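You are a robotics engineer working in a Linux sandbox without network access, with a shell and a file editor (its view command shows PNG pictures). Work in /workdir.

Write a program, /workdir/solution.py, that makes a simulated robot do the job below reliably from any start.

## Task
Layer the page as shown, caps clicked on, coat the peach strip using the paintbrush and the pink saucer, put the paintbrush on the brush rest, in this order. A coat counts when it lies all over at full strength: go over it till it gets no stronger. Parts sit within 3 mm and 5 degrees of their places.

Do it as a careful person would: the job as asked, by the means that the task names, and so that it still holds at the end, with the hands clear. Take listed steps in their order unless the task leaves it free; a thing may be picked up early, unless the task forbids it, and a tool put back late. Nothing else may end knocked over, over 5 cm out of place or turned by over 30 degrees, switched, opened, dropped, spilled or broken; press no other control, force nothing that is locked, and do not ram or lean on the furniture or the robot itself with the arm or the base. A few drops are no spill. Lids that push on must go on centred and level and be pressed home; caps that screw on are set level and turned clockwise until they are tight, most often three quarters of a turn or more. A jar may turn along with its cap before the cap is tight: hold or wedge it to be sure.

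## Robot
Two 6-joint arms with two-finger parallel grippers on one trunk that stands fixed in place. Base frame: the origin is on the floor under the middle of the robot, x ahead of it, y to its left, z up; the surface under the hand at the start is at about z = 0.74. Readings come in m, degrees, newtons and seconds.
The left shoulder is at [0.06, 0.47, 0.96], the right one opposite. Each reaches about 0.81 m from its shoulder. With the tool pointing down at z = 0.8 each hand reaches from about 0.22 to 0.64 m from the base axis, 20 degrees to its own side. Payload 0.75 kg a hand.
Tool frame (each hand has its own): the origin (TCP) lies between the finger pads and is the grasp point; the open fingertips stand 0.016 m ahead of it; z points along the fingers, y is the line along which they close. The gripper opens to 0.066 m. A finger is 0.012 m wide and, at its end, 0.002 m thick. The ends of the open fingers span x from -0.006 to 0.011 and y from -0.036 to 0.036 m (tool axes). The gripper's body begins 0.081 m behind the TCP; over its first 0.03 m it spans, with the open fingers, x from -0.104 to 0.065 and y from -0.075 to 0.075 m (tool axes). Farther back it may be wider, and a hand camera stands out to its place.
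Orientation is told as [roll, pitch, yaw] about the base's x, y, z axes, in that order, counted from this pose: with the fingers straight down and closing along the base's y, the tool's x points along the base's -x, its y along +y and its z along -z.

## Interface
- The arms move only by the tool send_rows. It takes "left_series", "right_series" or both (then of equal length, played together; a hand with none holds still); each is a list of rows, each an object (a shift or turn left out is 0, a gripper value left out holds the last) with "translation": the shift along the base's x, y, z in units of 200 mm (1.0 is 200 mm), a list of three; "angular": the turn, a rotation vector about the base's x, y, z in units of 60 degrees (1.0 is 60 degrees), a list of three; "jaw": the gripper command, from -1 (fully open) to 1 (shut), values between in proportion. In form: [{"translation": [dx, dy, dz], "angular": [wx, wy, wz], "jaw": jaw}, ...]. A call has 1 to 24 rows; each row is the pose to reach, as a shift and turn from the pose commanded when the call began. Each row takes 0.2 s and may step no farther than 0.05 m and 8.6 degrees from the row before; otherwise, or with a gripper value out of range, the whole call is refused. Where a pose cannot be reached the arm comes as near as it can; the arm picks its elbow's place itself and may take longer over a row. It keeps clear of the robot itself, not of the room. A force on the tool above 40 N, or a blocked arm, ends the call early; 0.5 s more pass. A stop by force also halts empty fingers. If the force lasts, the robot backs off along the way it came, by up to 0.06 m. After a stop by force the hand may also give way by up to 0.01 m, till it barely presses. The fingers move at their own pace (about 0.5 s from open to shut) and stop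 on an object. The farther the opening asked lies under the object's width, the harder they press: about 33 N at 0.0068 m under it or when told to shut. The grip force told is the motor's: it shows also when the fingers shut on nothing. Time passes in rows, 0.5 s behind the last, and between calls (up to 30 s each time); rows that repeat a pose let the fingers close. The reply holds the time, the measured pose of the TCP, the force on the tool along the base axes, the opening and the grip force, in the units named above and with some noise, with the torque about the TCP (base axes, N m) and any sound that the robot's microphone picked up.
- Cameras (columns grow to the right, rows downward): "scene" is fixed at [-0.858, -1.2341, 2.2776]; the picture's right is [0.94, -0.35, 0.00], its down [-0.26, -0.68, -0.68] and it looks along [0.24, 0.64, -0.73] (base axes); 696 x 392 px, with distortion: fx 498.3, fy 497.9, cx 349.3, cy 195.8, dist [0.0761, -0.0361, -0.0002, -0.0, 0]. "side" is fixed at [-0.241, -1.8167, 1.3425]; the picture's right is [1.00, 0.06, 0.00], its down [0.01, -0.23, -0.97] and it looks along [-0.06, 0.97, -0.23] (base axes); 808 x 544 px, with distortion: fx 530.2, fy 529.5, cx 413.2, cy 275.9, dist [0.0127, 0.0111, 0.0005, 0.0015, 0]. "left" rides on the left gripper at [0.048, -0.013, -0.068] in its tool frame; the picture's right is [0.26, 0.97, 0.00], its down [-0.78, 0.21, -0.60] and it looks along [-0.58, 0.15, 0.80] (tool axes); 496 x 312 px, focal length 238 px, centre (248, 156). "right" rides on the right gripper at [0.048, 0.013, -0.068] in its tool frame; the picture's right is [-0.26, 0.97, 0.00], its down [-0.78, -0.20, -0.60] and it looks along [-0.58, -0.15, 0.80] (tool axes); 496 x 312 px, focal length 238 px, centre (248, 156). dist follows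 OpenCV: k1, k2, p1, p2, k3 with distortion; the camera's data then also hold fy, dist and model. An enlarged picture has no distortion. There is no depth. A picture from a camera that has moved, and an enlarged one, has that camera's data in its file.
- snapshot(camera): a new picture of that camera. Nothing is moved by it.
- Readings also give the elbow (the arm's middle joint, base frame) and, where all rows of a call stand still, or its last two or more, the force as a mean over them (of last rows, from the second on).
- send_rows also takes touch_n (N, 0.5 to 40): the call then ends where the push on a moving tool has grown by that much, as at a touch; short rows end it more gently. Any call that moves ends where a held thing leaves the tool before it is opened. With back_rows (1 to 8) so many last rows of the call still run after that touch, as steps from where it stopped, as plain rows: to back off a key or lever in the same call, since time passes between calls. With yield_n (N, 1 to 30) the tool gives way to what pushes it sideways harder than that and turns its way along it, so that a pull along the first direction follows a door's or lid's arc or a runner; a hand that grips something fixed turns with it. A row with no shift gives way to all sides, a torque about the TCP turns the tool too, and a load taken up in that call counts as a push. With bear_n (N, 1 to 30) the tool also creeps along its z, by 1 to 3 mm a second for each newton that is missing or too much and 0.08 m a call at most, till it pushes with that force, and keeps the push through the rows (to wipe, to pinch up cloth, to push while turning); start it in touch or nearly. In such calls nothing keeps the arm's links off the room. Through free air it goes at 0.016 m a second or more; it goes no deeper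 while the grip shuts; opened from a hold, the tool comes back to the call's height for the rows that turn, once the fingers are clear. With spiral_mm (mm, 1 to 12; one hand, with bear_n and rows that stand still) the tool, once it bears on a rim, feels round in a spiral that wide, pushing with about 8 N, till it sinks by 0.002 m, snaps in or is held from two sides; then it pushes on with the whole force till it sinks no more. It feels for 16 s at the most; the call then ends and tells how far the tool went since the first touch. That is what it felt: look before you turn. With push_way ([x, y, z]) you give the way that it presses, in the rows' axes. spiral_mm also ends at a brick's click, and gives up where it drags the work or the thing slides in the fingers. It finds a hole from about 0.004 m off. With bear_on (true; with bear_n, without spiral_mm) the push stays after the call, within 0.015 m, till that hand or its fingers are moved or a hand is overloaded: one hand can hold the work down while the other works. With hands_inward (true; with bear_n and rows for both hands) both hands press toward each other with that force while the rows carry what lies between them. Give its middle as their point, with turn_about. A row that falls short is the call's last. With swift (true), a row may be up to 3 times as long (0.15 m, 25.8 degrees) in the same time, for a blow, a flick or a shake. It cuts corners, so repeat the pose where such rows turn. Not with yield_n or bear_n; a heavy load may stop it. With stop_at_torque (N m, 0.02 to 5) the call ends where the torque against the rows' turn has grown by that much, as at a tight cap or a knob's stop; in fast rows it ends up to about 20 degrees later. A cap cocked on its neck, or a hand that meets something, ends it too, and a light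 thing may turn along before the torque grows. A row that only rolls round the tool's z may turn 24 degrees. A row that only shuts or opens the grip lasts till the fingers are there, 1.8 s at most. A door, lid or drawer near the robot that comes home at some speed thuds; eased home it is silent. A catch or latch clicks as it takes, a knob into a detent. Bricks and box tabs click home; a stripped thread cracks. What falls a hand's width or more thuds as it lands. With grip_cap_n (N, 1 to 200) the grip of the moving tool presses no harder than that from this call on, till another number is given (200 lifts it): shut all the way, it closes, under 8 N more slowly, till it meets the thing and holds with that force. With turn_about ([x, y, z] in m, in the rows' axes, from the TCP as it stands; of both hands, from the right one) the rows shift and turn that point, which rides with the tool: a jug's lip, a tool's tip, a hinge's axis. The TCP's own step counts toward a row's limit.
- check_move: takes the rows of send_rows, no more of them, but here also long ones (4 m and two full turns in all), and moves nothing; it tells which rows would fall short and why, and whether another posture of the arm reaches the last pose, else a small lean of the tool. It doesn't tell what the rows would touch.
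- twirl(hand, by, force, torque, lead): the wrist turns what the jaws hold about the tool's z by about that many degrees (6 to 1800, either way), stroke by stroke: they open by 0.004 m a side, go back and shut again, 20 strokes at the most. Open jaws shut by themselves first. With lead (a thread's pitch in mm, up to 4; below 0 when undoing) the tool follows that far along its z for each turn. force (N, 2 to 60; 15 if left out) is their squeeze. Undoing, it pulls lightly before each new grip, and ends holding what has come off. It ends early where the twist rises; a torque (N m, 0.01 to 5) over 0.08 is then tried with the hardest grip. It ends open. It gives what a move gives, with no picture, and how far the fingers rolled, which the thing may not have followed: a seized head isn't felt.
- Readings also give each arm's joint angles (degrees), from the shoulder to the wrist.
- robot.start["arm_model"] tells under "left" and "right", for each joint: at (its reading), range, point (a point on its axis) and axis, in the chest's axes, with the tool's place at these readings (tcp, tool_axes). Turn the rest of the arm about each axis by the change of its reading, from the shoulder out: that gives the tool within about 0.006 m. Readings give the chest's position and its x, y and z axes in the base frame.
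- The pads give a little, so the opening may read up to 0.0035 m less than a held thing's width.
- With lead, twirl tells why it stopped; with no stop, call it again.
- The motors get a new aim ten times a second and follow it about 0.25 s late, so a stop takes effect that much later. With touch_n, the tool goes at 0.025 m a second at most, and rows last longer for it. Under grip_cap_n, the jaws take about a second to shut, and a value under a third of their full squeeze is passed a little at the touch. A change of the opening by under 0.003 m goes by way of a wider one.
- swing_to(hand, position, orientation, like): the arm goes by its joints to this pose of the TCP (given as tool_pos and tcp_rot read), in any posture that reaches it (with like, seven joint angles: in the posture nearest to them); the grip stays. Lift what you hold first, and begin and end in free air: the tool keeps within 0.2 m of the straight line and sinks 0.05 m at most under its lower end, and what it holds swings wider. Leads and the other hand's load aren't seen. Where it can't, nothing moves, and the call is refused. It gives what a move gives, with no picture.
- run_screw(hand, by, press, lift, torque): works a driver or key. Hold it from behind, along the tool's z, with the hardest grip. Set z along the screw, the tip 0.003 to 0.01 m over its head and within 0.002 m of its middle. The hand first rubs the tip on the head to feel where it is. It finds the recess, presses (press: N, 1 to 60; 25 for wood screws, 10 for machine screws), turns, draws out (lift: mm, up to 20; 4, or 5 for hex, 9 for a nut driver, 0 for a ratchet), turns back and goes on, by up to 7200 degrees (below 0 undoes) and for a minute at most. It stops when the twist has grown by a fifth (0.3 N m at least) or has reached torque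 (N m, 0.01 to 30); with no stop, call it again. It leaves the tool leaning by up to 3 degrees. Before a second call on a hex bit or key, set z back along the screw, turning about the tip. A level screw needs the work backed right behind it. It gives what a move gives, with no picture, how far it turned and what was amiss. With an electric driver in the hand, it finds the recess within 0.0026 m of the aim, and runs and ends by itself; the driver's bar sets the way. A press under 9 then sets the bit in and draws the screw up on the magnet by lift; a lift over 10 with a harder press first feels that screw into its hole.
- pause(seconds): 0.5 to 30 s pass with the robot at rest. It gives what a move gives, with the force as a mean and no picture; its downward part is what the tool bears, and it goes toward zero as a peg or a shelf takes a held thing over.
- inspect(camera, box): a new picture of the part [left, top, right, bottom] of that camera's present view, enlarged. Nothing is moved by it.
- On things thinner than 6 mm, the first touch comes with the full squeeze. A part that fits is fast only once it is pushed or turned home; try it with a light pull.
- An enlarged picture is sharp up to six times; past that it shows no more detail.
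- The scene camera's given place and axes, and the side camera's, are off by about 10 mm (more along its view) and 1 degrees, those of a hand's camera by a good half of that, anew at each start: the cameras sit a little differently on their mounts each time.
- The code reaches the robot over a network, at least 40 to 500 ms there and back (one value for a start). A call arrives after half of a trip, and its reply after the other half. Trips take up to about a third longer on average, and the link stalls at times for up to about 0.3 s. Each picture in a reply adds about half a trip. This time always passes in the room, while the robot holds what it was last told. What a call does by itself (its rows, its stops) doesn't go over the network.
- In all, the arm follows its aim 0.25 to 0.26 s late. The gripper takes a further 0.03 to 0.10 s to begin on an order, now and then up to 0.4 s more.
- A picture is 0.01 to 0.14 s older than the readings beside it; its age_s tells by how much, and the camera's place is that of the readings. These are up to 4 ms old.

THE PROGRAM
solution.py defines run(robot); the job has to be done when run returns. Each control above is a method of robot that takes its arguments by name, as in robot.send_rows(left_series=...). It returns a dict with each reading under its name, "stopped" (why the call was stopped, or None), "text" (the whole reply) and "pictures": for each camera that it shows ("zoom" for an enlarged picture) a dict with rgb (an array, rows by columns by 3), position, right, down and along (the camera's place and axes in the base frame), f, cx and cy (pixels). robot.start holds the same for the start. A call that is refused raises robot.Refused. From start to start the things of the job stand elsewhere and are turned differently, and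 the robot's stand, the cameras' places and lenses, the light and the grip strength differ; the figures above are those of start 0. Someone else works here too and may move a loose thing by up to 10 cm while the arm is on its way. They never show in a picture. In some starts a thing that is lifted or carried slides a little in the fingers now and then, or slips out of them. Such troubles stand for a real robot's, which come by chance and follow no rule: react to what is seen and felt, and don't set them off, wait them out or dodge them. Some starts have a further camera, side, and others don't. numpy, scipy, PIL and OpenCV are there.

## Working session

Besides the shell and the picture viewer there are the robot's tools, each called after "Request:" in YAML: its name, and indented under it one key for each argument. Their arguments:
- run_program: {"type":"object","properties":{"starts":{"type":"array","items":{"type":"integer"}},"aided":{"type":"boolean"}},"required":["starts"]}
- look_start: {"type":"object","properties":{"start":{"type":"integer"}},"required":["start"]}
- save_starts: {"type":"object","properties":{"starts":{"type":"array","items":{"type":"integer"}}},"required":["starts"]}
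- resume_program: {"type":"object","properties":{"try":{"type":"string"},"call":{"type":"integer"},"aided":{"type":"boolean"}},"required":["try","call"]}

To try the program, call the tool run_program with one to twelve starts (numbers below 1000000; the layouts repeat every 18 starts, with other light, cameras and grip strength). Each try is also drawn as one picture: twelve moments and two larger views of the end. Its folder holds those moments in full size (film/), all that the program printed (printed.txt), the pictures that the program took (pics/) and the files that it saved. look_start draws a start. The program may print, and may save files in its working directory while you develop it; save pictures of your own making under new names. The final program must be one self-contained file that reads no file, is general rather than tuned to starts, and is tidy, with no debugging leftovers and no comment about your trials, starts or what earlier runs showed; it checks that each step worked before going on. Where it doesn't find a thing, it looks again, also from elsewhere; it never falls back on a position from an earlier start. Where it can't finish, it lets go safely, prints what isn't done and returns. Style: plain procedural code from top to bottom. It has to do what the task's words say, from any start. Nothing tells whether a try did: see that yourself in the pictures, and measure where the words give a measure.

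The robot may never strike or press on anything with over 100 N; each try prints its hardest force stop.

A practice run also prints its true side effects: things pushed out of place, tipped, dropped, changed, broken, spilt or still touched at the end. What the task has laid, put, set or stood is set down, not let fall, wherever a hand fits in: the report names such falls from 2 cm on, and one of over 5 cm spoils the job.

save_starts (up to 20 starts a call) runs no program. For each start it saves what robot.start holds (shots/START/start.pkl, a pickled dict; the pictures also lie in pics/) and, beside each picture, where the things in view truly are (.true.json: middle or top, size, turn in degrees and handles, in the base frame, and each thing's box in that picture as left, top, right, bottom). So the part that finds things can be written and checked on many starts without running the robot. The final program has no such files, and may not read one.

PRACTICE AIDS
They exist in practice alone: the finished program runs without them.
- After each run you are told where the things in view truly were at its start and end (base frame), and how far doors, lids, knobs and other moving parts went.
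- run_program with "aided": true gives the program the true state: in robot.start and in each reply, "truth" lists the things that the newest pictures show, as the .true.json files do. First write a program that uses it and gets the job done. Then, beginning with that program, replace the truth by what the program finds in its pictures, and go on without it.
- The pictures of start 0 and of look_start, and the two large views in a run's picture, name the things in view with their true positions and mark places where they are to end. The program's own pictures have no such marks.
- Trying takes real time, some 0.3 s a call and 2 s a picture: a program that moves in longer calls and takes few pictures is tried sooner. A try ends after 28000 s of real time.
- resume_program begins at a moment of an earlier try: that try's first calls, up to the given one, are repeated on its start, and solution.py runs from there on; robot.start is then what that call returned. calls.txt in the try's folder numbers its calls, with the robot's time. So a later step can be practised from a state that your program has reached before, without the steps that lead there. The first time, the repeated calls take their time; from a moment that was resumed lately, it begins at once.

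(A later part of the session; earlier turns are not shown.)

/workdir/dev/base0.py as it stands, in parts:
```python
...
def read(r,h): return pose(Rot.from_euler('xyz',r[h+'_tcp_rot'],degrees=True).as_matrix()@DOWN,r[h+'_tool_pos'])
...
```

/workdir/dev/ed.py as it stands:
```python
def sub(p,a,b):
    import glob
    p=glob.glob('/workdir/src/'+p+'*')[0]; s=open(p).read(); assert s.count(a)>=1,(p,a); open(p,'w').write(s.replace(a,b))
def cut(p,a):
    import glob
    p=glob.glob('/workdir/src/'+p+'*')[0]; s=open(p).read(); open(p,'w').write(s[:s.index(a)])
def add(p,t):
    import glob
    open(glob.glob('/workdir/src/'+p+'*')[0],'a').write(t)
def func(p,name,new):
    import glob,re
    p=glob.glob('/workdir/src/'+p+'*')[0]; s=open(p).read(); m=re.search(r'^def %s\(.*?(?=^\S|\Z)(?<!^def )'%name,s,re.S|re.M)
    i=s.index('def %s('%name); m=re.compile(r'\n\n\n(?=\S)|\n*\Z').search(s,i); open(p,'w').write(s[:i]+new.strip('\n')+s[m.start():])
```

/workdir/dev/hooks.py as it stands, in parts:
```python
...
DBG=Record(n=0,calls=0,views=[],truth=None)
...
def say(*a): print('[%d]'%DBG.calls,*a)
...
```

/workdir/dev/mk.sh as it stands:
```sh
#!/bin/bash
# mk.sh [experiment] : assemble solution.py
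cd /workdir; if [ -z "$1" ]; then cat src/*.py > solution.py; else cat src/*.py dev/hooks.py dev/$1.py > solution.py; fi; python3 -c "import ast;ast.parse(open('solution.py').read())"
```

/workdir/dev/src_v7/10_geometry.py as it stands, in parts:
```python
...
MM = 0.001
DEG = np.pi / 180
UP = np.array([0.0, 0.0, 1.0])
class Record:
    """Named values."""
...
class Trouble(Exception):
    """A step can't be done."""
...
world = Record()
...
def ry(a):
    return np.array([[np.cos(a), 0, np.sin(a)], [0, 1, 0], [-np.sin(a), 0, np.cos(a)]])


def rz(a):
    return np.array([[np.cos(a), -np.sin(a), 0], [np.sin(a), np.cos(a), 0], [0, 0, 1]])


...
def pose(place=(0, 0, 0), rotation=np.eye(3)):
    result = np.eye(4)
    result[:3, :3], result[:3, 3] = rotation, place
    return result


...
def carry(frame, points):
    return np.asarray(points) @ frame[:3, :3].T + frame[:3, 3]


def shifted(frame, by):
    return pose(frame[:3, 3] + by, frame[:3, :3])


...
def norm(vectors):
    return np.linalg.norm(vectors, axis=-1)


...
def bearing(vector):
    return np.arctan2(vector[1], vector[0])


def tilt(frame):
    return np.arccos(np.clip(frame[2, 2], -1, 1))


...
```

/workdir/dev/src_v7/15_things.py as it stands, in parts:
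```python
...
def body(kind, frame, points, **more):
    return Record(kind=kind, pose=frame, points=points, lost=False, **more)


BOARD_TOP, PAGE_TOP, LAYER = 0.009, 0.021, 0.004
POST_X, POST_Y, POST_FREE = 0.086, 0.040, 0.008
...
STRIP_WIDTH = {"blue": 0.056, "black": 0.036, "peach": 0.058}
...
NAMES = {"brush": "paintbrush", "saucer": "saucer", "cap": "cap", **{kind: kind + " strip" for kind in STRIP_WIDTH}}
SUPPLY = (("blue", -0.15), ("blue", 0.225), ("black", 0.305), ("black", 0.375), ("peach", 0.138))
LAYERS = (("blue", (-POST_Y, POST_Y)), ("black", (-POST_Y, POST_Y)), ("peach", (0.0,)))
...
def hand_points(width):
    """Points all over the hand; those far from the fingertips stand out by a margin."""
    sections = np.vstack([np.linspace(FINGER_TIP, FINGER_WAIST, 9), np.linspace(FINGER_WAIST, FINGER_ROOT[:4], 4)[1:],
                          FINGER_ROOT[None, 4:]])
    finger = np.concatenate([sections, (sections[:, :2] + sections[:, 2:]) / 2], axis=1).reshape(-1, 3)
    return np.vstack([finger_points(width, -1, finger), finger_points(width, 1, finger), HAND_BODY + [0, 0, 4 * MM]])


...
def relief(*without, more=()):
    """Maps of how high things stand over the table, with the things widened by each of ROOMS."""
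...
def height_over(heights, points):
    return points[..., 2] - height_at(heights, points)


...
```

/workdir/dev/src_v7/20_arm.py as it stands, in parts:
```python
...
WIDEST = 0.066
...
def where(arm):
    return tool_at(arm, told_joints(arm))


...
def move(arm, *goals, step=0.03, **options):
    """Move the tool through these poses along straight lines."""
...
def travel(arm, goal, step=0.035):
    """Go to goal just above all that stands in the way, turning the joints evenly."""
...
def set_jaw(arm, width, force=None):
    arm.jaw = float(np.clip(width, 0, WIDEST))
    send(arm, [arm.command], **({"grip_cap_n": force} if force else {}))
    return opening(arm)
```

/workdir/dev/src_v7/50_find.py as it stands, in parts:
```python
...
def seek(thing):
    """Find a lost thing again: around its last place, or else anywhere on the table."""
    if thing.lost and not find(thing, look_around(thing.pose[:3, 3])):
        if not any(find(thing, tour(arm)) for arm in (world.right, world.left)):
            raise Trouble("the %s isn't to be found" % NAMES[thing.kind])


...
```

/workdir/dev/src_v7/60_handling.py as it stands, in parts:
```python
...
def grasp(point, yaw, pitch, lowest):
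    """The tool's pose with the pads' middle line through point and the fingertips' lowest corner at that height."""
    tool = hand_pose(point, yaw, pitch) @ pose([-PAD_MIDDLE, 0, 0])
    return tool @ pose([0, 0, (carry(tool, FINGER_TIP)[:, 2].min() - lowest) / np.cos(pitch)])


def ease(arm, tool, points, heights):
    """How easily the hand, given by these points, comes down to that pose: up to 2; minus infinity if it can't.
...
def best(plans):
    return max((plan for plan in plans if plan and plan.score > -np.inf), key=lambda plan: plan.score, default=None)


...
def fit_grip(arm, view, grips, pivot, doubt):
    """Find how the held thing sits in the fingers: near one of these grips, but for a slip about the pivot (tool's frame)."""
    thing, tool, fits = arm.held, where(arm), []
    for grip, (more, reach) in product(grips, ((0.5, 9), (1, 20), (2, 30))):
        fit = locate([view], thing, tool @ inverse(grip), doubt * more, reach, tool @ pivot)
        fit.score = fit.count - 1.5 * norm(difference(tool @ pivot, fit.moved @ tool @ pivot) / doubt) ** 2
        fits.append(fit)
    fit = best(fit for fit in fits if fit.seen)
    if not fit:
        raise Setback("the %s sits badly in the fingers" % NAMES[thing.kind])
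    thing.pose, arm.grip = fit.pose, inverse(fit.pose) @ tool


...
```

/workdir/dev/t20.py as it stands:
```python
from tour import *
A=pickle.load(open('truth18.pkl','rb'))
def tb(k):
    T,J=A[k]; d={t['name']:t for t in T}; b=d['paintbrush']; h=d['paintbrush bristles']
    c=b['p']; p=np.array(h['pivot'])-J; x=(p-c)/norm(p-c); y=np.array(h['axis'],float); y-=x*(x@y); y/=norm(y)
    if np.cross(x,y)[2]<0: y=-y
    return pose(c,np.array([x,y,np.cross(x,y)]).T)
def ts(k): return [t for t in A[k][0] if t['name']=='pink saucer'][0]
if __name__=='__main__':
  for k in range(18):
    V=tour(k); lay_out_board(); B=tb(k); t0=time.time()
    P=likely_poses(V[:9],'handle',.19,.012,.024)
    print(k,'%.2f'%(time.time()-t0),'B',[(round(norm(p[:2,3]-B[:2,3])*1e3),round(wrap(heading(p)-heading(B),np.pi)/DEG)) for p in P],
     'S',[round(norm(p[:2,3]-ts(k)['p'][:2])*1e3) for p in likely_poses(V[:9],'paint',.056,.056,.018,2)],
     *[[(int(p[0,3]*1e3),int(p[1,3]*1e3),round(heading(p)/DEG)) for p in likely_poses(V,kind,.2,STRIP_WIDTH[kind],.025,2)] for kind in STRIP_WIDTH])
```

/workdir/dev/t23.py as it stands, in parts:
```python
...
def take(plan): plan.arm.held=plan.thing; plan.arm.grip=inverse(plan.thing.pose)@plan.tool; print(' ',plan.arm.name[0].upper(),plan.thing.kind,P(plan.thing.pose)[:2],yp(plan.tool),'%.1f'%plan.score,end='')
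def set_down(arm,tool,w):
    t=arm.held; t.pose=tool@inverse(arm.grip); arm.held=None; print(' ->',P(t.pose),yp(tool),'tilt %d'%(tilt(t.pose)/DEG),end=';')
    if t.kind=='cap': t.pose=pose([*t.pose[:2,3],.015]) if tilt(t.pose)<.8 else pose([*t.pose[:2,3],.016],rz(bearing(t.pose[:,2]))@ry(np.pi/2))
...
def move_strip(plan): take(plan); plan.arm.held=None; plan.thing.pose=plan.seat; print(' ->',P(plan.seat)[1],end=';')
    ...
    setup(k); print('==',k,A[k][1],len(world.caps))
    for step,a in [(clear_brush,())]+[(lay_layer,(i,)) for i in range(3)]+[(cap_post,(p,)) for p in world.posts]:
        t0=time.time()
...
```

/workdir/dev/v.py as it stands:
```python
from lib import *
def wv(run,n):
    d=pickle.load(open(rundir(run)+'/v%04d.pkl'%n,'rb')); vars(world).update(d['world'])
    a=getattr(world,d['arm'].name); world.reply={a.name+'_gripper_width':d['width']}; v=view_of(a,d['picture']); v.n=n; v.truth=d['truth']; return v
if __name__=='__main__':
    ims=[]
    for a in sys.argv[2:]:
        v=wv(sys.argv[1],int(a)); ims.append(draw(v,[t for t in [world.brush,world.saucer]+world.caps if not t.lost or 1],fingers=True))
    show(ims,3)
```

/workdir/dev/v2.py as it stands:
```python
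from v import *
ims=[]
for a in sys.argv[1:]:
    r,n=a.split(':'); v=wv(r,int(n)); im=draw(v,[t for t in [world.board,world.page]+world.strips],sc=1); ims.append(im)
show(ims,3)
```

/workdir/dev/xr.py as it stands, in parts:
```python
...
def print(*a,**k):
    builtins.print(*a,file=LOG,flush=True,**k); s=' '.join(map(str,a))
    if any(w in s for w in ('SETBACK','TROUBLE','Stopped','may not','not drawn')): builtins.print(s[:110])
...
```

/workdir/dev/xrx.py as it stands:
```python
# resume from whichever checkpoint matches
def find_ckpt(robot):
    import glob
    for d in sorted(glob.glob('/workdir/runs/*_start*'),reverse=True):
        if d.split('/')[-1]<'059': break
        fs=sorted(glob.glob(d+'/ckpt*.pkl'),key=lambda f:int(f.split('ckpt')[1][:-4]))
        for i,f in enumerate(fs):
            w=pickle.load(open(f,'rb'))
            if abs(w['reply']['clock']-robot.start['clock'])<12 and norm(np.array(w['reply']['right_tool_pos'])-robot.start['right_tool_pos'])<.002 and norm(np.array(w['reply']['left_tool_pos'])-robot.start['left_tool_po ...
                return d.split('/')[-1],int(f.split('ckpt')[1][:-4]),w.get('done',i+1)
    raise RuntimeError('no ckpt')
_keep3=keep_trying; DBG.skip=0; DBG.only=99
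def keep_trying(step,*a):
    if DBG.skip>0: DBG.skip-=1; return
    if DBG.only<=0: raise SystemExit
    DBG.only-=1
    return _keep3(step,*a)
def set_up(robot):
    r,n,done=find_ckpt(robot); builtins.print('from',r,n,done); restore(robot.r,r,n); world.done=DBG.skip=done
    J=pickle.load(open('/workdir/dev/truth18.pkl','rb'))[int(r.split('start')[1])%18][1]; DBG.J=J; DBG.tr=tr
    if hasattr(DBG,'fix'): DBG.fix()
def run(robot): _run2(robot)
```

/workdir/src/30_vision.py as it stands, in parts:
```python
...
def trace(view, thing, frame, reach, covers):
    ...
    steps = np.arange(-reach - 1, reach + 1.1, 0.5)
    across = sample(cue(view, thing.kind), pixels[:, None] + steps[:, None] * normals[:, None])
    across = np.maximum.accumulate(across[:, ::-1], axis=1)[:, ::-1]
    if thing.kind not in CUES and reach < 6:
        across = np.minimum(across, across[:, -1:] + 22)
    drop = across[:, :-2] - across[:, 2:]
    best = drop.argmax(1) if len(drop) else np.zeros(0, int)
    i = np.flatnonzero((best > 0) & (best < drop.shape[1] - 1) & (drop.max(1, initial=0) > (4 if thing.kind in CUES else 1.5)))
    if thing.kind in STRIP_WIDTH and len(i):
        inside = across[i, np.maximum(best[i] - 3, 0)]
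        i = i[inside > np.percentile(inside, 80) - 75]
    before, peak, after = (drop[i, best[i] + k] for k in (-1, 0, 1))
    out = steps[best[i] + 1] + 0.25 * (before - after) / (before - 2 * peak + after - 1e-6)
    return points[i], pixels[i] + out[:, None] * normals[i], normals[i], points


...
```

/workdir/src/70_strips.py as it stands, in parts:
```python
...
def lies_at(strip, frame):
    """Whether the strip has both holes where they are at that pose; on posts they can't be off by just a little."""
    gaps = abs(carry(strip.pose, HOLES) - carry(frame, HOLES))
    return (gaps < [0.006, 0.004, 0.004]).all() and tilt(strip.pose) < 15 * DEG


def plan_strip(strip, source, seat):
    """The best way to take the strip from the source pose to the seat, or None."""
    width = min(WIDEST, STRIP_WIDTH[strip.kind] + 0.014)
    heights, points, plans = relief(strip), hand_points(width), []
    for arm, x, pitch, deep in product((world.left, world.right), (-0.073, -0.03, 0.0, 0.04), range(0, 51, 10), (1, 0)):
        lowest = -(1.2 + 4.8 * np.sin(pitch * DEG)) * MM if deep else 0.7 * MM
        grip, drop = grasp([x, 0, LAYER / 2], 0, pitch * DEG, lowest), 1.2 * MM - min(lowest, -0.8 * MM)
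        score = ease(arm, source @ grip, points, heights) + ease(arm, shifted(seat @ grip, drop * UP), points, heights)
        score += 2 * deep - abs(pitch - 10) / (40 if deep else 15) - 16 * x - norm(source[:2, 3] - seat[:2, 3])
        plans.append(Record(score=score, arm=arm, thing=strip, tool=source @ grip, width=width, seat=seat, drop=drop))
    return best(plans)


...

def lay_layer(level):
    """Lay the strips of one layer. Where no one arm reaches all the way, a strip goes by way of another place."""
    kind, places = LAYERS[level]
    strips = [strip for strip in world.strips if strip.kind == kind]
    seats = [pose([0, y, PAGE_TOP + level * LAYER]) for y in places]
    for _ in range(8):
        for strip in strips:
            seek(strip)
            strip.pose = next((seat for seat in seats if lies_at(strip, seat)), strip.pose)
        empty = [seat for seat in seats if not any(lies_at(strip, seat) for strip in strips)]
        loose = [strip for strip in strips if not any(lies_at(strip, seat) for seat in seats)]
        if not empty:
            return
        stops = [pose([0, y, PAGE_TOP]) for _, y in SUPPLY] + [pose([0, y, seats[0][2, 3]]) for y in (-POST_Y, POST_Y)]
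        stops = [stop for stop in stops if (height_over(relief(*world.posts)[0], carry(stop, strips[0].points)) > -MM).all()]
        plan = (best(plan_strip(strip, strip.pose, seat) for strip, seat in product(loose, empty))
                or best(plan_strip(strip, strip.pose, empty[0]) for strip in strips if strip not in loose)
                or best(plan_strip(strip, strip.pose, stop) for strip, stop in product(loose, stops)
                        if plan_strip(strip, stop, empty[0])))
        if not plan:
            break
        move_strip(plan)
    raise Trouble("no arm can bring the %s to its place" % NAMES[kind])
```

```bash
cd /workdir/dev; cat > e4.py <<'E'
from ed import *
sub('30','if thing.kind in STRIP_WIDTH and len(i):','if thing.kind == "black" and len(i):')
sub('60','''/ doubt) ** 2
''','''/ doubt) ** 2
        fit.score -= abs(grip - grips[0])[0, 3] / MM
''')
sub('70','''plans.append(Record(score=score, arm=arm, thing=strip, tool=source @ grip, width=width, seat=seat, drop=drop))''',
'''plans.append(Record(score=score, arm=arm, thing=strip, tool=source @ grip, grip=grip, width=width, seat=seat, drop=drop))''')
sub('70','''def lay_layer(''','''def right_strip(strip, stops):
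    """Take a strip that lies on one edge with level fingers, and let it down flat at one of the stops. Returns whether it could."""
    along = strip.pose[:3, 0]
    lowered = strip.pose[:3, 3] - abs(strip.pose[2, 1]) * STRIP_WIDTH[strip.kind] / 2 * UP
    sources = [pose(lowered + by * MM * UP, rz(bearing(along)) @ ry(-np.arcsin(along[2]))) for by in (0, 1.5, 3)]
    plan = next(filter(None, (best(plan_strip(strip, source, stop) for stop in stops) for source in sources)), None)
    if plan:
        take(plan)
        set_down(plan.arm, shifted(plan.seat @ plan.grip, (plan.drop + 2 * MM) * UP), plan.width)
        strip.lost = True
    return bool(plan)


def lay_layer(''')
func('70','lay_layer','''
def lay_layer(level):
    """Lay the strips of one layer. Where no one arm reaches all the way, a strip goes by way of another place."""
    kind, places = LAYERS[level]
    strips = [strip for strip in world.strips if strip.kind == kind]
    seats = [pose([0, y, PAGE_TOP + level * LAYER]) for y in places]
    for _ in range(8):
        for strip in strips:
            seek(strip)
            strip.pose = next((seat for seat in seats if lies_at(strip, seat)), strip.pose)
        empty = [seat for seat in seats if not any(lies_at(strip, seat) for strip in strips)]
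        loose = [strip for strip in strips if not any(lies_at(strip, seat) for seat in seats)]
        if not empty:
            return
        plan = best(plan_strip(strip, strip.pose, seat) for strip, seat in product(loose, empty))
        if not plan and any(right_strip(strip, free_supports(strip)) for strip in loose if tilt(strip.pose) > 3 * DEG):
            continue
        stops = free_supports(loose[0]) + [pose([0, y, seats[0][2, 3]]) for y in (-POST_Y, POST_Y) if level == 2]
        plan = (plan or best(plan_strip(strip, strip.pose, empty[0]) for strip in strips if strip not in loose)
                or best(plan_strip(strip, strip.pose, stop) for strip, stop in product(loose, stops)
                        if plan_strip(strip, stop, empty[0])))
        if not plan:
            break
        move_strip(plan)
    raise Trouble("no arm can bring the %s to its place" % NAMES[kind])
''')
sub('70','''def right_strip(strip, stops):
    """Take a strip that lies on one edge with level fingers, and let it down flat at one of the stops. Returns whether it could."""''',
'''def free_supports(strip):
    """The poses on the supports that have room for this strip."""
    heights, stops = relief(strip)[0], [pose([0, y, PAGE_TOP]) for _, y in SUPPLY]
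    return [stop for stop in stops if (height_over(heights, carry(stop, strip.points)) > -MM).all()]


def right_strip(strip):
    """Take a strip that lies aslant with level fingers, and let it down flat on supports. Returns whether it could."""''')
sub('70','best(plan_strip(strip, source, stop) for stop in stops) for source','best(plan_strip(strip, source, stop) for stop in free_supports(strip)) for source')
sub('70','right_strip(strip, free_supports(strip))','right_strip(strip)')
E
python3 e4.py; time python3 t23.py 0 1 2 3 4 5 6 7 8 9 10 11 12 13 14 15 16 17 2>&1 | cut -c1-330 | grep -v "^  [LR] cap.*=> [^;]*; (" | head -70
```

```text
== 0 [0.44 0.05 0.74] 6
  R brush [73, -242] 171/2 2.5 -> [40, -525, 8] 15/0 tilt 2; (0.6s)
  L blue [0, 225] 0/10 6.3 -> 40;  R blue [0, -150] 0/10 6.2 -> -40; (0.3s)  L black [0, 305] 0/0 6.7 -> 40;  L black [0, 375] 0/0 6.5 -> -40; (0.3s)  L peach [0, 138] 0/10 7.0 -> 0; (0.1s)  R cap [136, -112] 39/27 -1.2 -> [-130, -120, 16] 119/27 tilt 0;  L cap [-130, -120] -65/10 3.3 => -54/10 3.5; (1.8s)
== 1 [0.49 0.   0.74] 6
 (0.0s)
  R blue [0, -150] 0/10 6.3 -> -40;  L blue [0, 225] 0/10 6.2 -> 40; (0.3s)  L black [0, 305] 0/10 6.7 -> 40;  L black [0, 375] 0/40 4.9 -> -40; (0.3s)  L peach [0, 138] 0/10 6.9 -> 0; (0.1s)  R cap [-6, -98] 87/27 -0.5 -> [-130, 120, 16] 64/27 tilt 0;  L cap [-130, 120] -94/27 2.5 => -54/27 3.5; (2.2s)
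== 2 [0.49 0.   0.74] 6
  R brush [-90, -204] 35/8 2.5 -> [20, -315, 17] -135/0 tilt 3; (0.6s)
  R blue [0, -150] 0/10 6.3 -> -40;  L blue [0, 225] 0/10 6.2 -> 40; (0.3s)  L black [0, 305] 0/10 6.7 -> 40;  L black [0, 375] 0/40 4.9 -> -40; (0.3s)  L peach [0, 138] 0/10 6.9 -> 0; (0.1s)  L cap [-143, 3] -28/27 2.6 => -55/27 3.5; (0.4s)
== 3 [0.54 0.05 0.74] 6
  R brush [-23, -237] -36/-1 2.1 -> [20, -480, 8] -15/0 tilt 0; (0.6s)
  L blue [0, 225] 0/10 6.3 -> 40;  R blue [0, -150] 0/30 5.4 -> -40; (0.2s)  L black [0, 305] 0/10 6.7 -> 40;  L black [0, 375] 0/10 6.0 -> -40; (0.2s)  L peach [0, 138] 0/10 7.0 -> 0; (0.1s)  L cap [-124, -190] -59/40 1.9 => -64/40 3.5; (0.3s)
== 4 [ 0.54 -0.05  0.74] 6
 (0.0s)
  R blue [0, -150] 0/10 6.3 -> -40;  L blue [0, 225] 0/30 5.2 -> 40; (0.2s)  L black [0, 305] 0/20 6.0 -> 40;  R black [0, 40] 0/10 4.2 -> -40;  L black [0, 375] 0/20 5.7 -> 40; (0.4s)  L peach [0, 138] 0/40 5.3 -> 0; (0.1s)  R cap [-133, -329] -30/40 1.6 => 39/40 5.0; (0.4s)
== 5 [0.49 0.1  0.74] 6
  R brush [83, -246] 39/16 2.0 -> [-20, -330, 17] 165/15 tilt 1; (0.7s)
  L blue [0, 225] 0/10 6.3 -> 40;  L blue [0, -150] 0/40 5.2 -> -40; (0.3s)  L black [0, 305] 0/0 6.7 -> 40;  L black [0, 375] 0/0 6.5 -> -40; (0.2s)  L peach [0, 138] 0/10 7.0 -> 0; (0.1s)  L cap [-14, -100] -93/20 2.8 => -62/20 3.5; (0.4s)
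== 6 [0.49 0.   0.74] 6
  R brush [-41, -259] 94/6 1.9 -> [40, -540, 8] 0/0 tilt 3; (0.7s)
  R blue [0, -150] 0/10 6.4 -> -40;  L blue [0, 225] 0/10 6.3 -> 40; (0.3s)  L black [0, 305] 0/0 6.7 -> 40;  L black [0, 375] 0/40 4.9 -> -40; (0.2s)  L peach [0, 138] 0/10 7.0 -> 0; (0.1s)  L cap [-165, -12] -1/27 2.6 => -55/27 3.5; (0.3s)
== 7 [0.44 0.   0.74] 6
  R brush [67, -238] -178/3 2.4 -> [40, -525, 8] 15/0 tilt 4; (0.7s)
  R blue [0, -150] 0/10 6.4 -> -40;  L blue [0, 225] 0/10 6.3 -> 40; (0.3s)  L black [0, 305] 0/0 6.7 -> 40;  L black [0, 375] 0/10 6.1 -> -40; (0.3s)  L peach [0, 138] 0/10 7.0 -> 0; (0.1s)  L cap [-170, -86] -144/20 2.4 => -58/20 3.5; (0.3s)
== 8 [0.44 0.05 0.74] 6
  R brush [70, -227] 2/-8 2.2 -> [0, -315, 17] 30/0 tilt 0; (0.6s)
  L blue [0, 225] 0/10 6.3 -> 40;  R blue [0, -150] 0/10 6.2 -> -40; (0.3s)  L black [0, 305] 0/0 6.7 -> 40;  L black [0, 375] 0/0 6.5 -> -40; (0.2s)  L peach [0, 138] 0/10 7.0 -> 0; (0.1s)  L cap [10, -97] -82/20 2.1 => -54/20 3.5; (0.3s)
== 9 [0.44 0.1  0.74] 6
  R brush [40, -197] -91/-9 2.2 -> [40, -495, 8] -15/0 tilt 0; (0.5s)
  L blue [0, 225] 0/10 6.2 -> 40;  L blue [0, -150] 0/20 5.7 -> -40; (0.3s)  L black [0, 305] 0/0 6.7 -> 40;  L black [0, 375] 0/0 6.5 -> -40; (0.2s)  L peach [0, 138] 0/10 7.0 -> 0; (0.1s)  L cap [-138, -52] -16/10 3.3 => -51/10 3.5; (0.4s)
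== 10 [0.49 0.1  0.74] 6
 (0.0s)
  L blue [0, 225] 0/10 6.3 -> 40;  L blue [0, -150] 0/40 5.2 -> -40; (0.3s)  L black [0, 305] 0/0 6.7 -> 40;  L black [0, 375] 0/0 6.5 -> -40; (0.2s)  L peach [0, 138] 0/10 7.0 -> 0; (0.1s)  L cap [-127, -83] 19/20 3.0 => -62/20 3.5; (0.4s)
== 11 [0.49 0.05 0.74] 6
 (0.0s)
  L blue [0, 225] 0/10 6.3 -> 40;  R blue [0, -150] 0/20 5.9 -> -40; (0.3s)  L black [0, 305] 0/10 6.7 -> 40;  L black [0, 375] 0/10 6.4 -> -40; (0.2s)  L peach [0, 138] 0/10 7.0 -> 0; (0.1s)  L cap [-143, -102] -61/20 3.0 => -51/20 3.5; (0.4s)
== 12 [0.49 0.   0.74] 6
  R brush [-112, -249] 50/7 2.3 -> [0, -330, 17] 30/0 tilt 9; (0.8s)
  L blue [0, 225] 0/10 6.3 -> 40;  R blue [0, -150] 0/10 6.3 -> -40; (0.3s)  L black [0, 305] 0/0 6.7 -> 40;  L black [0, 375] 0/40 5.0 -> -40; (0.3s)  L peach [0, 138] 0/10 7.0 -> 0; (0.1s)  R cap [-86, -207] -24/34 -0.5 -> [-130, 120, 16] 62/34 tilt 0;  L cap [-130, 120] -95/27 2.7 => -55/27 3.5; (2.4s)
== 13 [0.54 0.15 0.74] 6
  R brush [-59, -210] 142/-14 1.5 -> [0, -495, 9] 165/-15 tilt 6; (0.6s)
  L blue [0, 225] 0/10 6.3 -> 40;  L blue [0, -150] 0/30 5.5 -> -40; (0.2s)  L black [0, 305] 0/10 6.7 -> 40;  L black [0, 375] 0/10 6.5 -> -40; (0.2s)  L peach [0, 138] 0/10 7.0 -> 0; (0.1s)  L cap [-176, -141] -56/20 3.0 => -56/20 3.5; (0.4s)
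== 14 [0.44 0.15 0.74] 6
 (0.0s)
  L blue [0, -150] 0/10 6.3 -> -40;  L blue [0, 225] 0/0 6.0 -> 40; (0.3s)  L black [0, 305] 0/0 6.6 -> 40;  L black [0, 375] 0/0 6.5 -> -40; (0.2s)  L peach [0, 138] 0/10 6.8 -> 0; (0.1s)  L cap [-126, -206] -65/10 3.3 => -62/10 3.5; (0.5s)
== 15 [ 0.44 -0.05  0.74] 6
  R brush [38, -204] -88/-8 1.7 -> [40, -525, 8] 15/0 tilt 1; (0.7s)
  R blue [0, -150] 0/10 6.4 -> -40;  L blue [0, 225] 0/10 6.1 -> 40; (0.3s)  L black [0, 305] 0/10 6.7 -> 40;  L black [0, 375] 0/40 4.6 -> -40; (0.3s)  L peach [0, 138] 0/10 6.6 -> 0; (0.1s)  R cap [141, -134] 29/27 2.7 => 44/27 5.0; (0.6s)
== 16 [0.49 0.05 0.74] 6
  R brush [83, -241] 125/5 2.0 -> [40, -540, 9] 0/0 tilt 6; (0.7s)
  L blue [0, 225] 0/10 6.3 -> 40;  R blue [0, -150] 0/20 5.8 -> -40; (0.3s)  L black [0, 305] 0/10 6.7 -> 40;  L black [0, 375] 0/10 6.4 -> -40; (0.2s)  L peach [0, 138] 0/10 7.0 -> 0; (0.1s)  R cap [-145, -374] 26/0 -1.0 -> [-130, -120, 17] 52/0 tilt 0;  L cap [-130, -120] -61/20 3.0 => -51/20 3.5; (2.3s)
== 17 [ 0.44 -0.05  0.74] 6
  R brush [-126, -267] 102/-1 2.4 -> [40, -525, 8] 15/0 tilt 0; (0.7s)
  R blue [0, -150] 0/10 6.4 -> -40;  L blue [0, 225] 0/10 6.2 -> 40; (0.3s)  L black [0, 305] 0/10 6.6 -> 40;  L black [0, 375] 0/40 4.5 -> -40; (0.3s)  L peach [0, 138] 0/10 6.6 -> 0; (0.1s)  R cap [-77, -480] -71/27 2.6 => 45/27 5.0; (0.7s)
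real	2m31.244s
user	2m27.694s
sys	0m4.069s
```

```bash
cd /workdir/dev; python3 - <<'E'
from ed import *
sub('70','if level == 2]','if kind == "peach"]')
E
cat > xdx.py <<'E'
DBG.only=3; DBG.most=60
DBG.drops=[.85,None,.6,None,.9,None,.75,None,.8,None]
_take4=take
def take(plan):
    _take4(plan)
    if plan.thing.kind in STRIP_WIDTH and sys._getframe(1).f_code.co_name=='move_strip' and DBG.drops:
        f=DBG.drops.pop(0)
        if f:
            arm=plan.arm; a=where(arm); b=shifted(plan.seat@arm.grip,(0.05-plan.seat[2,3])*UP)
            g=pose(a[:3,3]*(1-f)+b[:3,3]*f,b[:3,:3]); g[2,3]=b[2,3]; g[0,3]+=.004
            travel(arm,g); say('DROP',plan.thing.kind,f); set_jaw(arm,WIDEST); move(arm,shifted(g,.015*UP))
            r=world.robot.snapshot(camera='scene')
            for t in r['truth']:
                if plan.thing.kind in t['name'] and 'strip' in t['name']: say('   truth',((np.array(t['centre'])-DBG.J)*1e3).round(),t.get('yaw'),t.get('tilt'))
            set_jaw(arm,0)
E
cat xf.py xrx.py > xr.py; cat xr.py xdx.py > xd.py; ./mk.sh xd; grep -h "CKPT" ../runs/066_start{44,48,52}/log.txt | tr '\n' ' '; ls ../runs | tail -3; grep -n "DBG.most" *.py | head
```

```text
CKPT  50 CKPT  64 CKPT  96 CKPT  132 CKPT  145 CKPT  189 CKPT  206 CKPT  225 CKPT  241 CKPT  285 CKPT  332 CKPT  336 CKPT  457 CKPT  464 CKPT  465 CKPT  50 CKPT  62 CKPT  101 CKPT  142 CKPT  157 CKPT  210 CKPT  232 CKPT  248 CKPT  267 CKPT  288 CKPT  304 CKPT  309 CKPT  418 CKPT  426 CKPT  427 CKPT  50 CKPT  70 CKPT  104 CKPT  140 CKPT  158 CKPT  219 CKPT  237 CKPT  285 CKPT  304 CKPT  338 CKPT  355 CKPT  361 CKPT  523 CKPT  530 CKPT  531 066_start51
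066_start52
066_start53
dtools.py:1:DBG.deep=0; DBG.most=3; locate=_locate; sight=_sight; settle=_settle
hooks.py:91:DBG.setbacks=0; DBG.most=99
hooks.py:94:    if DBG.setbacks>DBG.most: raise SystemExit
x22.py:1:DBG.deep=1; DBG.most=1
x23.py:6:DBG.most=0
x24.py:12:DBG.deep=1; DBG.most=0
x25.py:2:DBG.deep=1; DBG.most=0
x25b.py:12:DBG.deep=1; DBG.most=0
x26.py:12:DBG.deep=1; DBG.most=1; DBG.tr=tr
x28.py:14:DBG.deep=1; DBG.most=1; DBG.tr=tr
```

Request:
resume_program:
  try: "066_start44"
  call: 64
  aided: true

```text
start 44: the program ran to its end; ended at 181 s after 39 calls; force stops 0; side effects: none; picture: runs/067_start44/film.png
truly, at the start (base frame, m): blue strip middle [0.44, 0.275, 0.763], turned -90.0 degrees; blue strip middle [0.44, -0.1, 0.763], turned -90.0 degrees; black strip middle [0.44, 0.355, 0.763], turned -90.0 degrees; black strip middle [0.44, 0.425, 0.763], turned -90.0 degrees; peach strip middle [0.44, 0.188, 0.763], turned -90.0 degrees; post cap middle [0.342, -0.16, 0.755], turned -129.0 degrees; post cap middle [0.609, -0.109, 0.746], turned -122.0 degrees; post cap middle [0.45, -0.047, 0.755], turned -80.0 degrees; post cap middle [0.611, -0.286, 0.746], turned -39.0 degrees; post cap middle [0.5, -0.435, 0.746], turned -55.0 degrees; post cap middle [0.442, -0.427, 0.746], turned 128.0 degrees; paintbrush middle [0.509, -0.177, 0.764], turned 2.0 degrees; pink saucer middle [0.523, -0.314, 0.755], turned 86.0 degrees; brush rest top [0.415, -0.185, 0.765], turned 90.0 degrees; journal with brass posts middle [0.44, 0.05, 0.765], turned -90.0 degrees; brown work board middle [0.44, 0.05, 0.755], turned -90.0 degrees
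truly, at the end (base frame, m): blue strip middle [0.444, 0.124, 0.762], turned -91.0 degrees; blue strip middle [0.44, 0.01, 0.763], turned -90.0 degrees; black strip middle [0.44, 0.355, 0.763], turned -90.0 degrees; black strip middle [0.44, 0.425, 0.763], turned -90.0 degrees; peach strip middle [0.44, 0.188, 0.763], turned -90.0 degrees; post cap middle [0.342, -0.16, 0.755], turned -129.0 degrees; post cap middle [0.609, -0.109, 0.746], turned -122.0 degrees; post cap middle [0.45, -0.047, 0.755], turned -80.0 degrees; post cap middle [0.611, -0.286, 0.746], turned -39.0 degrees; post cap middle [0.5, -0.435, 0.746], turned -55.0 degrees; post cap middle [0.442, -0.427, 0.746], turned 128.0 degrees; paintbrush middle [0.442, -0.266, 0.756], turned 30.0 degrees; pink saucer middle [0.523, -0.314, 0.755], turned 86.0 degrees; brush rest top [0.415, -0.185, 0.765], turned 90.0 degrees; paintbrush bristles middle [0.533, -0.213, 0.754], turned to 0.1 degrees (shut -45.0, open 45.0)
truly, parts that move: paintbrush bristles turns from -45 (shut) to 45 (open) degrees: 0.1 at the start, 0.1 to 0.1 on the way, 0.1 at the end
from 066_start44 64 2
[76] SETBACK something has slipped from the fingers
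[102] TROUBLE no arm can bring the blue strip to its place
Stopped: no arm can bring the blue strip to its place. Not done: laying the blue layer; laying the black layer
```

```bash
cd /workdir/dev; cut -c1-170 ../runs/067_start44/log.txt; python3 v2.py 067_start44:78 067_start44:81 067_start44:84 2>&1 | tail -1; ls ../runs/067_start44/v*
```

```text
[64] STEP lay_layer [0] t=105
[64] TAKE left blue [  0 225  21] tilt 0 yaw 0 pitch 10 w 0.066 score 6.29
[67]   loc see_before_g blue [-0.2 -0.1 -0.2 -0.2 -0.2 -0.1] 119 0.94 True
[68]   settle 0.3 mm 0
[70]   settle 0.7 mm 1
[71]   held 0.0555 [ 0.8 -0.   0.4  0.2 -0.2  0. ]
[72] DROP blue 0.85
[75]    truth [ 4. 74. 22.] -91.0 23
[75]    truth [   0. -150.   23.] -90.0 0
[76] SETBACK something has slipped from the fingers
  [83] sight left True [ 0.5 -1.9 -0.7 -0.3 -0.2 -0. ] left [ 0.5 -1.7 -0.7 -0.3 -0.1 -0. ]
[83] FIND blue True [ 4 74 21] -1 24
[83] TAKE right blue [   0 -150   21] tilt 0 yaw 0 pitch 10 w 0.066 score 6.20
[87]   loc see_before_g blue [-0.4  0.1 -0.1 -0.1 -0.3  0. ] 122 0.96 True
[88]   settle 0.8 mm 0
[89]   settle 1.0 mm 0
[90]   held 0.0555 [ 1.6  0.1  0.2  0.1 -0.3 -0.1]
  [92] sight right False [0. 0. 0. 0. 0. 0.] left [0. 0. 0. 0. 0. 0.]
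[92]   grip blue [ 2.1 -0.   0.  -0.6  0.1  0.2]
[98]   settle 1.2 mm 6
  [99] let go [-30.8 -39.3  40.3] F [1.2, 3.2, -0.3] None w 0.0555 9.5
  [102] sight right True [-1.4 -2.1 -0.1 -0.4  0.3  0. ] left [-1.3 -2.  -0.  -0.4  0.3  0. ]
[102]   loc move_strip blue [ 1.7  0.3 -0.3 -0.2  0.  -0.1] 124 0.97 True
[102] TROUBLE no arm can bring the blue strip to its place
Stopped: no arm can bring the blue strip to its place. Not done: laying the blue layer; laying the black layer; laying the peach layer; capping post 1; capping post 2; ca
[102] STEP withdraw [] t=174
CKPT  103
FileNotFoundError: [Errno 2] No such file or directory: '/workdir/runs/067_start44/v0081.pkl'
../runs/067_start44/v0067.pkl
../runs/067_start44/v0078.pkl
../runs/067_start44/v0080.pkl
../runs/067_start44/v0083.pkl
../runs/067_start44/v0087.pkl
../runs/067_start44/v0092.pkl
../runs/067_start44/v0102.pkl
```

```bash
cd /workdir/runs; for f in $(grep -l "slipped" 0[3-6]*/log.txt 0[3-6]*/printed.txt 2>/dev/null | grep -v 067); do case $f in *printed*) [ -f ${f%/*}/log.txt ] && continue;; esac; python3 - $f <<'E'
import sys,re
L=open(sys.argv[1]).read().split('\n')
for i,l in enumerate(L):
    if 'SETBACK something has slipped' in l:
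        t=[x for x in L[:i] if 'TAKE' in x][-1:]; st=[x for x in L[i-2:i] if 'STOPPED' in x]; f=[x for x in L[i:i+14] if 'FIND' in x or 'check' in x][:1]
        print(sys.argv[1].split('/')[0],l.split()[0],t and t[0][:48],st and re.findall(r'row \d+',st[0]),f and f[0][:70])
E
done
```

```text
059_start13 [136] [127] TAKE left peach [  0 138  21] tilt 0 yaw 0 ['row 8'] [144] FIND peach True [ -2 138  22] 0 1
059_start14 [57] [48] TAKE left blue [   0 -150   21] tilt 0 yaw  ['row 9'] [64] FIND blue True [ -3 -78  20] -5 16
059_start4 [114] [102] TAKE right black [ 0 40 25] tilt 0 yaw 0 p ['row 7'] [124] FIND black True [ -39 -219   16] -4 10
066_start42 [225] [215] TAKE right black [ 0 40 25] tilt 0 yaw 0 p ['row 6'] [232] FIND black True [ 0 28 33] 7 22
066_start47 [72] [64] TAKE right blue [   0 -150   21] tilt 0 yaw ['row 9'] [82] FIND blue True [  0 -44  30] -3 5
066_start51 [328] [301] TAKE right brush [  41 -526    7] tilt 1 y ['row 5'] [336] FIND brush True [   4 -101   26] 62 9
066_start53 [744] [396] TAKE right brush [  40 -524    7] tilt 1 y ['row 19'] [752] FIND brush True [  78 -431   21] 79 10
066_start53 [1058] [752] TAKE right brush [  78 -431   21] tilt 10  ['row 15'] [1066] FIND brush True [ -51 -257   16] 50 1
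066_start53 [1304] [1066] TAKE right brush [ -51 -257   16] tilt 1  ['row 13'] [1312] FIND brush True [  86 -456   13] 40 4
054_start0 [469] [] [] []
```

```bash
cd /workdir/dev; cat > e5.py <<'E'
from ed import *
func('70','plan_strip','''
def plan_strip(strip, source, seat, tight=False):
    """The best way to take the strip from the source pose to the seat, or None.

    In a tight place the fingers open less, and their backs may brush against the strips that are still to be laid.
    """
    width = min(WIDEST, STRIP_WIDTH[strip.kind] + (0.006 if tight else 0.014))
    waiting = [other for other in world.strips if tight and other is not strip and not on_journal(other)]
    heights = relief(strip, *waiting, more=[body(other.kind, other.pose, other.points * [1, 0.75, 1]) for other in waiting])
    points, plans = hand_points(width), []
    for arm, x, pitch, deep in product((world.left, world.right), (-0.073, -0.03, 0.0, 0.04), range(0, 51, 10), (1, 0)):
        lowest = -(1.2 + 4.8 * np.sin(pitch * DEG)) * MM if deep else 0.7 * MM
        grip, drop = grasp([x, 0, LAYER / 2], 0, pitch * DEG, lowest), 1.2 * MM - min(lowest, -0.8 * MM)
        score = ease(arm, source @ grip, points, heights) + ease(arm, shifted(seat @ grip, drop * UP), points, heights)
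        score += 2 * deep - abs(pitch - 10) / (40 if deep else 15) - 16 * x - norm(source[:2, 3] - seat[:2, 3])
        plans.append(Record(score=score, arm=arm, thing=strip, tool=source @ grip, grip=grip, width=width, seat=seat, drop=drop))
    return best(plans)
''')
sub('70','def plan_strip(','''def on_journal(strip):
    return abs(strip.pose[1, 3]) < 0.11


def plan_strip(''')
func('70','free_supports','''
def stops_for(strip):
    """Where a strip may wait on its way: on supports that are wide enough or, if narrow, beside the posts on a blue strip."""
    stops = [pose([0, y, PAGE_TOP]) for kind, y in SUPPLY if STRIP_WIDTH[kind] > STRIP_WIDTH[strip.kind] - 0.003]
    stops += [pose([-0.035, y, PAGE_TOP + LAYER]) for y in (-0.063, 0.063) if strip.kind == "black"]
    heights = relief(strip)[0]
    return [stop for stop in stops if (height_over(heights, carry(stop, strip.points)) > -MM).all()]
''')
func('70','right_strip','''
def right_strip(strip):
    """Take a strip that lies aslant or hemmed in with level fingers, and let it down flat on supports."""
    along = strip.pose[:3, 0]
    lowered = strip.pose[:3, 3] - abs(strip.pose[2, 1]) * STRIP_WIDTH[strip.kind] / 2 * UP
    stops = [stop for stop in stops_for(strip) if stop[2, 3] == PAGE_TOP]
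    for tight, lift in product((False, True), (0, 1.5 * MM, 3 * MM)):
        source = pose(lowered + lift * UP, rz(bearing(along)) @ ry(-np.arcsin(along[2])))
        plan = best(plan_strip(strip, source, stop, tight) for stop in stops)
        if plan:
            take(plan)
            set_down(plan.arm, shifted(plan.seat @ plan.grip, plan.drop * UP), plan.width)
            strip.lost = True
            return
    raise Trouble("no arm can bring the %s to its place" % NAMES[strip.kind])
''')
func('70','lay_layer','''
def lay_layer(level):
    """Lay the strips of one layer. A place that no one arm can serve comes first; its strip goes by way of a stop."""
    kind, places = LAYERS[level]
    strips = [strip for strip in world.strips if strip.kind == kind]
    seats = [pose([0, y, PAGE_TOP + level * LAYER]) for y in places]
    for _ in range(8):
        for strip in strips:
            seek(strip)
            strip.pose = next((seat for seat in seats if lies_at(strip, seat)), strip.pose)
        empty = [seat for seat in seats if not any(lies_at(strip, seat) for strip in strips)]
        if not empty:
            return
        loose = [strip for strip in strips if not any(lies_at(strip, seat) for seat in seats)]
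        loose = list(filter(on_journal, loose)) or loose
        plans = [best(plan_strip(strip, strip.pose, seat) for strip in loose) for seat in empty]
        unserved = [seat for seat, plan in zip(empty, plans) if not plan and not on_journal(loose[0])]
        relays = [plan_strip(strip, strip.pose, stop) for strip, seat in product(loose, unserved)
                  for stop in stops_for(strip) if plan_strip(strip, stop, seat)]
        plan = best(relays) or best(plans)
        if plan:
            move_strip(plan)
        else:
            right_strip(max(loose, key=lambda strip: tilt(strip.pose)))
    raise Trouble("the %s doesn't stay in its place" % NAMES[kind])
''')
E
python3 e5.py; sed -i 's/+\[(cap_post,(p,)) for p in world.posts\]/+[(cap_post,(p,)) for p in world.posts if not os.environ.get("S")]/; 1a import os' t23.py; S=1 python3 t23.py 1 3 4 5 13 15 17 | cut -c1-330
```

```text
== 1 [0.49 0.   0.74] 6
 (0.0s)
  R blue [0, -150] 0/10 6.3 -> -40;  L blue [0, 225] 0/10 6.2 -> 40; (0.3s)  L black [0, 305] 0/10 6.7 -> 40;  L black [0, 375] 0/40 4.9 -> -40; (0.2s)  L peach [0, 138] 0/10 6.9 -> 0; (0.1s)== 3 [0.54 0.05 0.74] 6
  R brush [-23, -237] -36/-1 2.1 -> [20, -480, 8] -15/0 tilt 0; (0.7s)
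  L blue [0, 225] 0/10 6.3 -> 40;  R blue [0, -150] 0/30 5.4 -> -40; (0.3s)  L black [0, 305] 0/10 6.7 -> 40;  L black [0, 375] 0/10 6.0 -> -40; (0.2s)  L peach [0, 138] 0/10 7.0 -> 0; (0.1s)== 4 [ 0.54 -0.05  0.74] 6
 (0.0s)
  R blue [0, -150] 0/10 6.3 -> -40;  L blue [0, 225] 0/30 5.2 -> 40; (0.3s)  L black [0, 305] 0/10 6.8 -> 63;  R black [-35, 63] 0/20 6.3 -> -40;  L black [0, 375] 0/20 5.7 -> 40; (1.3s)  L peach [0, 138] 0/40 5.3 -> 0; (0.1s)== 5 [0.49 0.1  0.74] 6
  R brush [83, -246] 39/16 2.0 -> [-20, -330, 17] 165/15 tilt 1; (0.8s)
  L blue [0, 225] 0/10 6.3 -> 40;  L blue [0, -150] 0/40 5.2 -> -40; (0.3s)  L black [0, 305] 0/0 6.7 -> 40;  L black [0, 375] 0/0 6.5 -> -40; (0.2s)  L peach [0, 138] 0/10 7.0 -> 0; (0.1s)== 13 [0.54 0.15 0.74] 6
  R brush [-59, -210] 142/-14 1.5 -> [0, -495, 9] 165/-15 tilt 6; (0.8s)
  L blue [0, 225] 0/10 6.3 -> 40;  L blue [0, -150] 0/30 5.5 -> -40; (0.3s)  L black [0, 305] 0/10 6.7 -> 40;  L black [0, 375] 0/10 6.5 -> -40; (0.3s)  L peach [0, 138] 0/10 7.0 -> 0; (0.1s)== 15 [ 0.44 -0.05  0.74] 6
  R brush [38, -204] -88/-8 1.7 -> [40, -525, 8] 15/0 tilt 1; (1.1s)
  R blue [0, -150] 0/10 6.4 -> -40;  L blue [0, 225] 0/10 6.1 -> 40; (0.5s)  L black [0, 305] 0/10 6.7 -> 40;  L black [0, 375] 0/40 4.6 -> -40; (0.4s)  L peach [0, 138] 0/10 6.6 -> 0; (0.1s)== 17 [ 0.44 -0.05  0.74] 6
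  R brush [-126, -267] 102/-1 2.4 -> [40, -525, 8] 15/0 tilt 0; (0.9s)
  R blue [0, -150] 0/10 6.4 -> -40;  L blue [0, 225] 0/10 6.2 -> 40; (0.3s)  L black [0, 305] 0/10 6.6 -> 40;  L black [0, 375] 0/40 4.5 -> -40; (0.3s)  L peach [0, 138] 0/10 6.6 -> 0; (0.1s)
```

```bash
cd /workdir/dev; ./mk.sh xd
```

```text
(no output)
```

Request:
resume_program:
  try: "066_start44"
  call: 64
  aided: true

```text
start 44: the program ran to its end; ended at 154 s after 20 calls; force stops 0; side effects: none; picture: runs/068_start44/film.png
truly, at the start (base frame, m): blue strip middle [0.44, 0.275, 0.763], turned -90.0 degrees; blue strip middle [0.44, -0.1, 0.763], turned -90.0 degrees; black strip middle [0.44, 0.355, 0.763], turned -90.0 degrees; black strip middle [0.44, 0.425, 0.763], turned -90.0 degrees; peach strip middle [0.44, 0.188, 0.763], turned -90.0 degrees; post cap middle [0.342, -0.16, 0.755], turned -129.0 degrees; post cap middle [0.609, -0.109, 0.746], turned -122.0 degrees; post cap middle [0.45, -0.047, 0.755], turned -80.0 degrees; post cap middle [0.611, -0.286, 0.746], turned -39.0 degrees; post cap middle [0.5, -0.435, 0.746], turned -55.0 degrees; post cap middle [0.442, -0.427, 0.746], turned 128.0 degrees; paintbrush middle [0.509, -0.177, 0.764], turned 2.0 degrees; pink saucer middle [0.523, -0.314, 0.755], turned 86.0 degrees; brush rest top [0.415, -0.185, 0.765], turned 90.0 degrees; journal with brass posts middle [0.44, 0.05, 0.765], turned -90.0 degrees; brown work board middle [0.44, 0.05, 0.755], turned -90.0 degrees
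truly, at the end (base frame, m): blue strip middle [0.444, 0.124, 0.762], turned -89.0 degrees; blue strip middle [0.44, -0.1, 0.763], turned -90.0 degrees; black strip middle [0.44, 0.355, 0.763], turned -90.0 degrees; black strip middle [0.44, 0.425, 0.763], turned -90.0 degrees; peach strip middle [0.44, 0.188, 0.763], turned -90.0 degrees; post cap middle [0.342, -0.16, 0.755], turned -129.0 degrees; post cap middle [0.609, -0.109, 0.746], turned -122.0 degrees; post cap middle [0.45, -0.047, 0.755], turned -80.0 degrees; post cap middle [0.611, -0.286, 0.746], turned -39.0 degrees; post cap middle [0.5, -0.435, 0.746], turned -55.0 degrees; post cap middle [0.442, -0.427, 0.746], turned 128.0 degrees; paintbrush middle [0.442, -0.266, 0.756], turned 30.0 degrees; pink saucer middle [0.523, -0.314, 0.755], turned 86.0 degrees; brush rest top [0.415, -0.185, 0.765], turned 90.0 degrees; paintbrush bristles middle [0.533, -0.213, 0.754], turned to 0.1 degrees (shut -45.0, open 45.0)
truly, parts that move: paintbrush bristles turns from -45 (shut) to 45 (open) degrees: 0.1 at the start, 0.1 to 0.1 on the way, 0.1 at the end
from 066_start44 64 2
[75] SETBACK something has slipped from the fingers
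[82] TROUBLE no arm can bring the blue strip to its place
Stopped: no arm can bring the blue strip to its place. Not done: laying the blue layer; laying the black layer
```

```bash
cd /workdir/dev; cat > lg.sh <<'E'
#!/bin/bash
# short log of the newest (or named) run
d=$(ls -d /workdir/runs/${1:-0}* | tail -1); grep -v "sight\|settle\|let go\|CKPT\| T shown\|heard" $d/log.txt | cut -c1-${2:-120}
E
chmod +x lg.sh; ./lg.sh
```

```text
[64] STEP lay_layer [0] t=105
[64] TAKE left blue [  0 225  21] tilt 0 yaw 0 pitch 10 w 0.066 score 6.29
[67]   loc see_before_g blue [ 0.1 -0.1 -0.2  0.1 -0.3 -0.1] 119 0.94 True
[70]   held 0.0555 [-0.5 -0.   0.4 -0.1 -0.3  0.1]
[71] DROP blue 0.85
[74]    truth [ 4. 74. 22.] -89.0 23
[74]    truth [   0. -150.   23.] -90.0 0
[75] SETBACK something has slipped from the fingers
[82] FIND blue True [ 3 74 21] 1 23
[82] TROUBLE no arm can bring the blue strip to its place
Stopped: no arm can bring the blue strip to its place. Not done: laying the blue layer; laying the black layer; laying t
[82] STEP withdraw [] t=142
```

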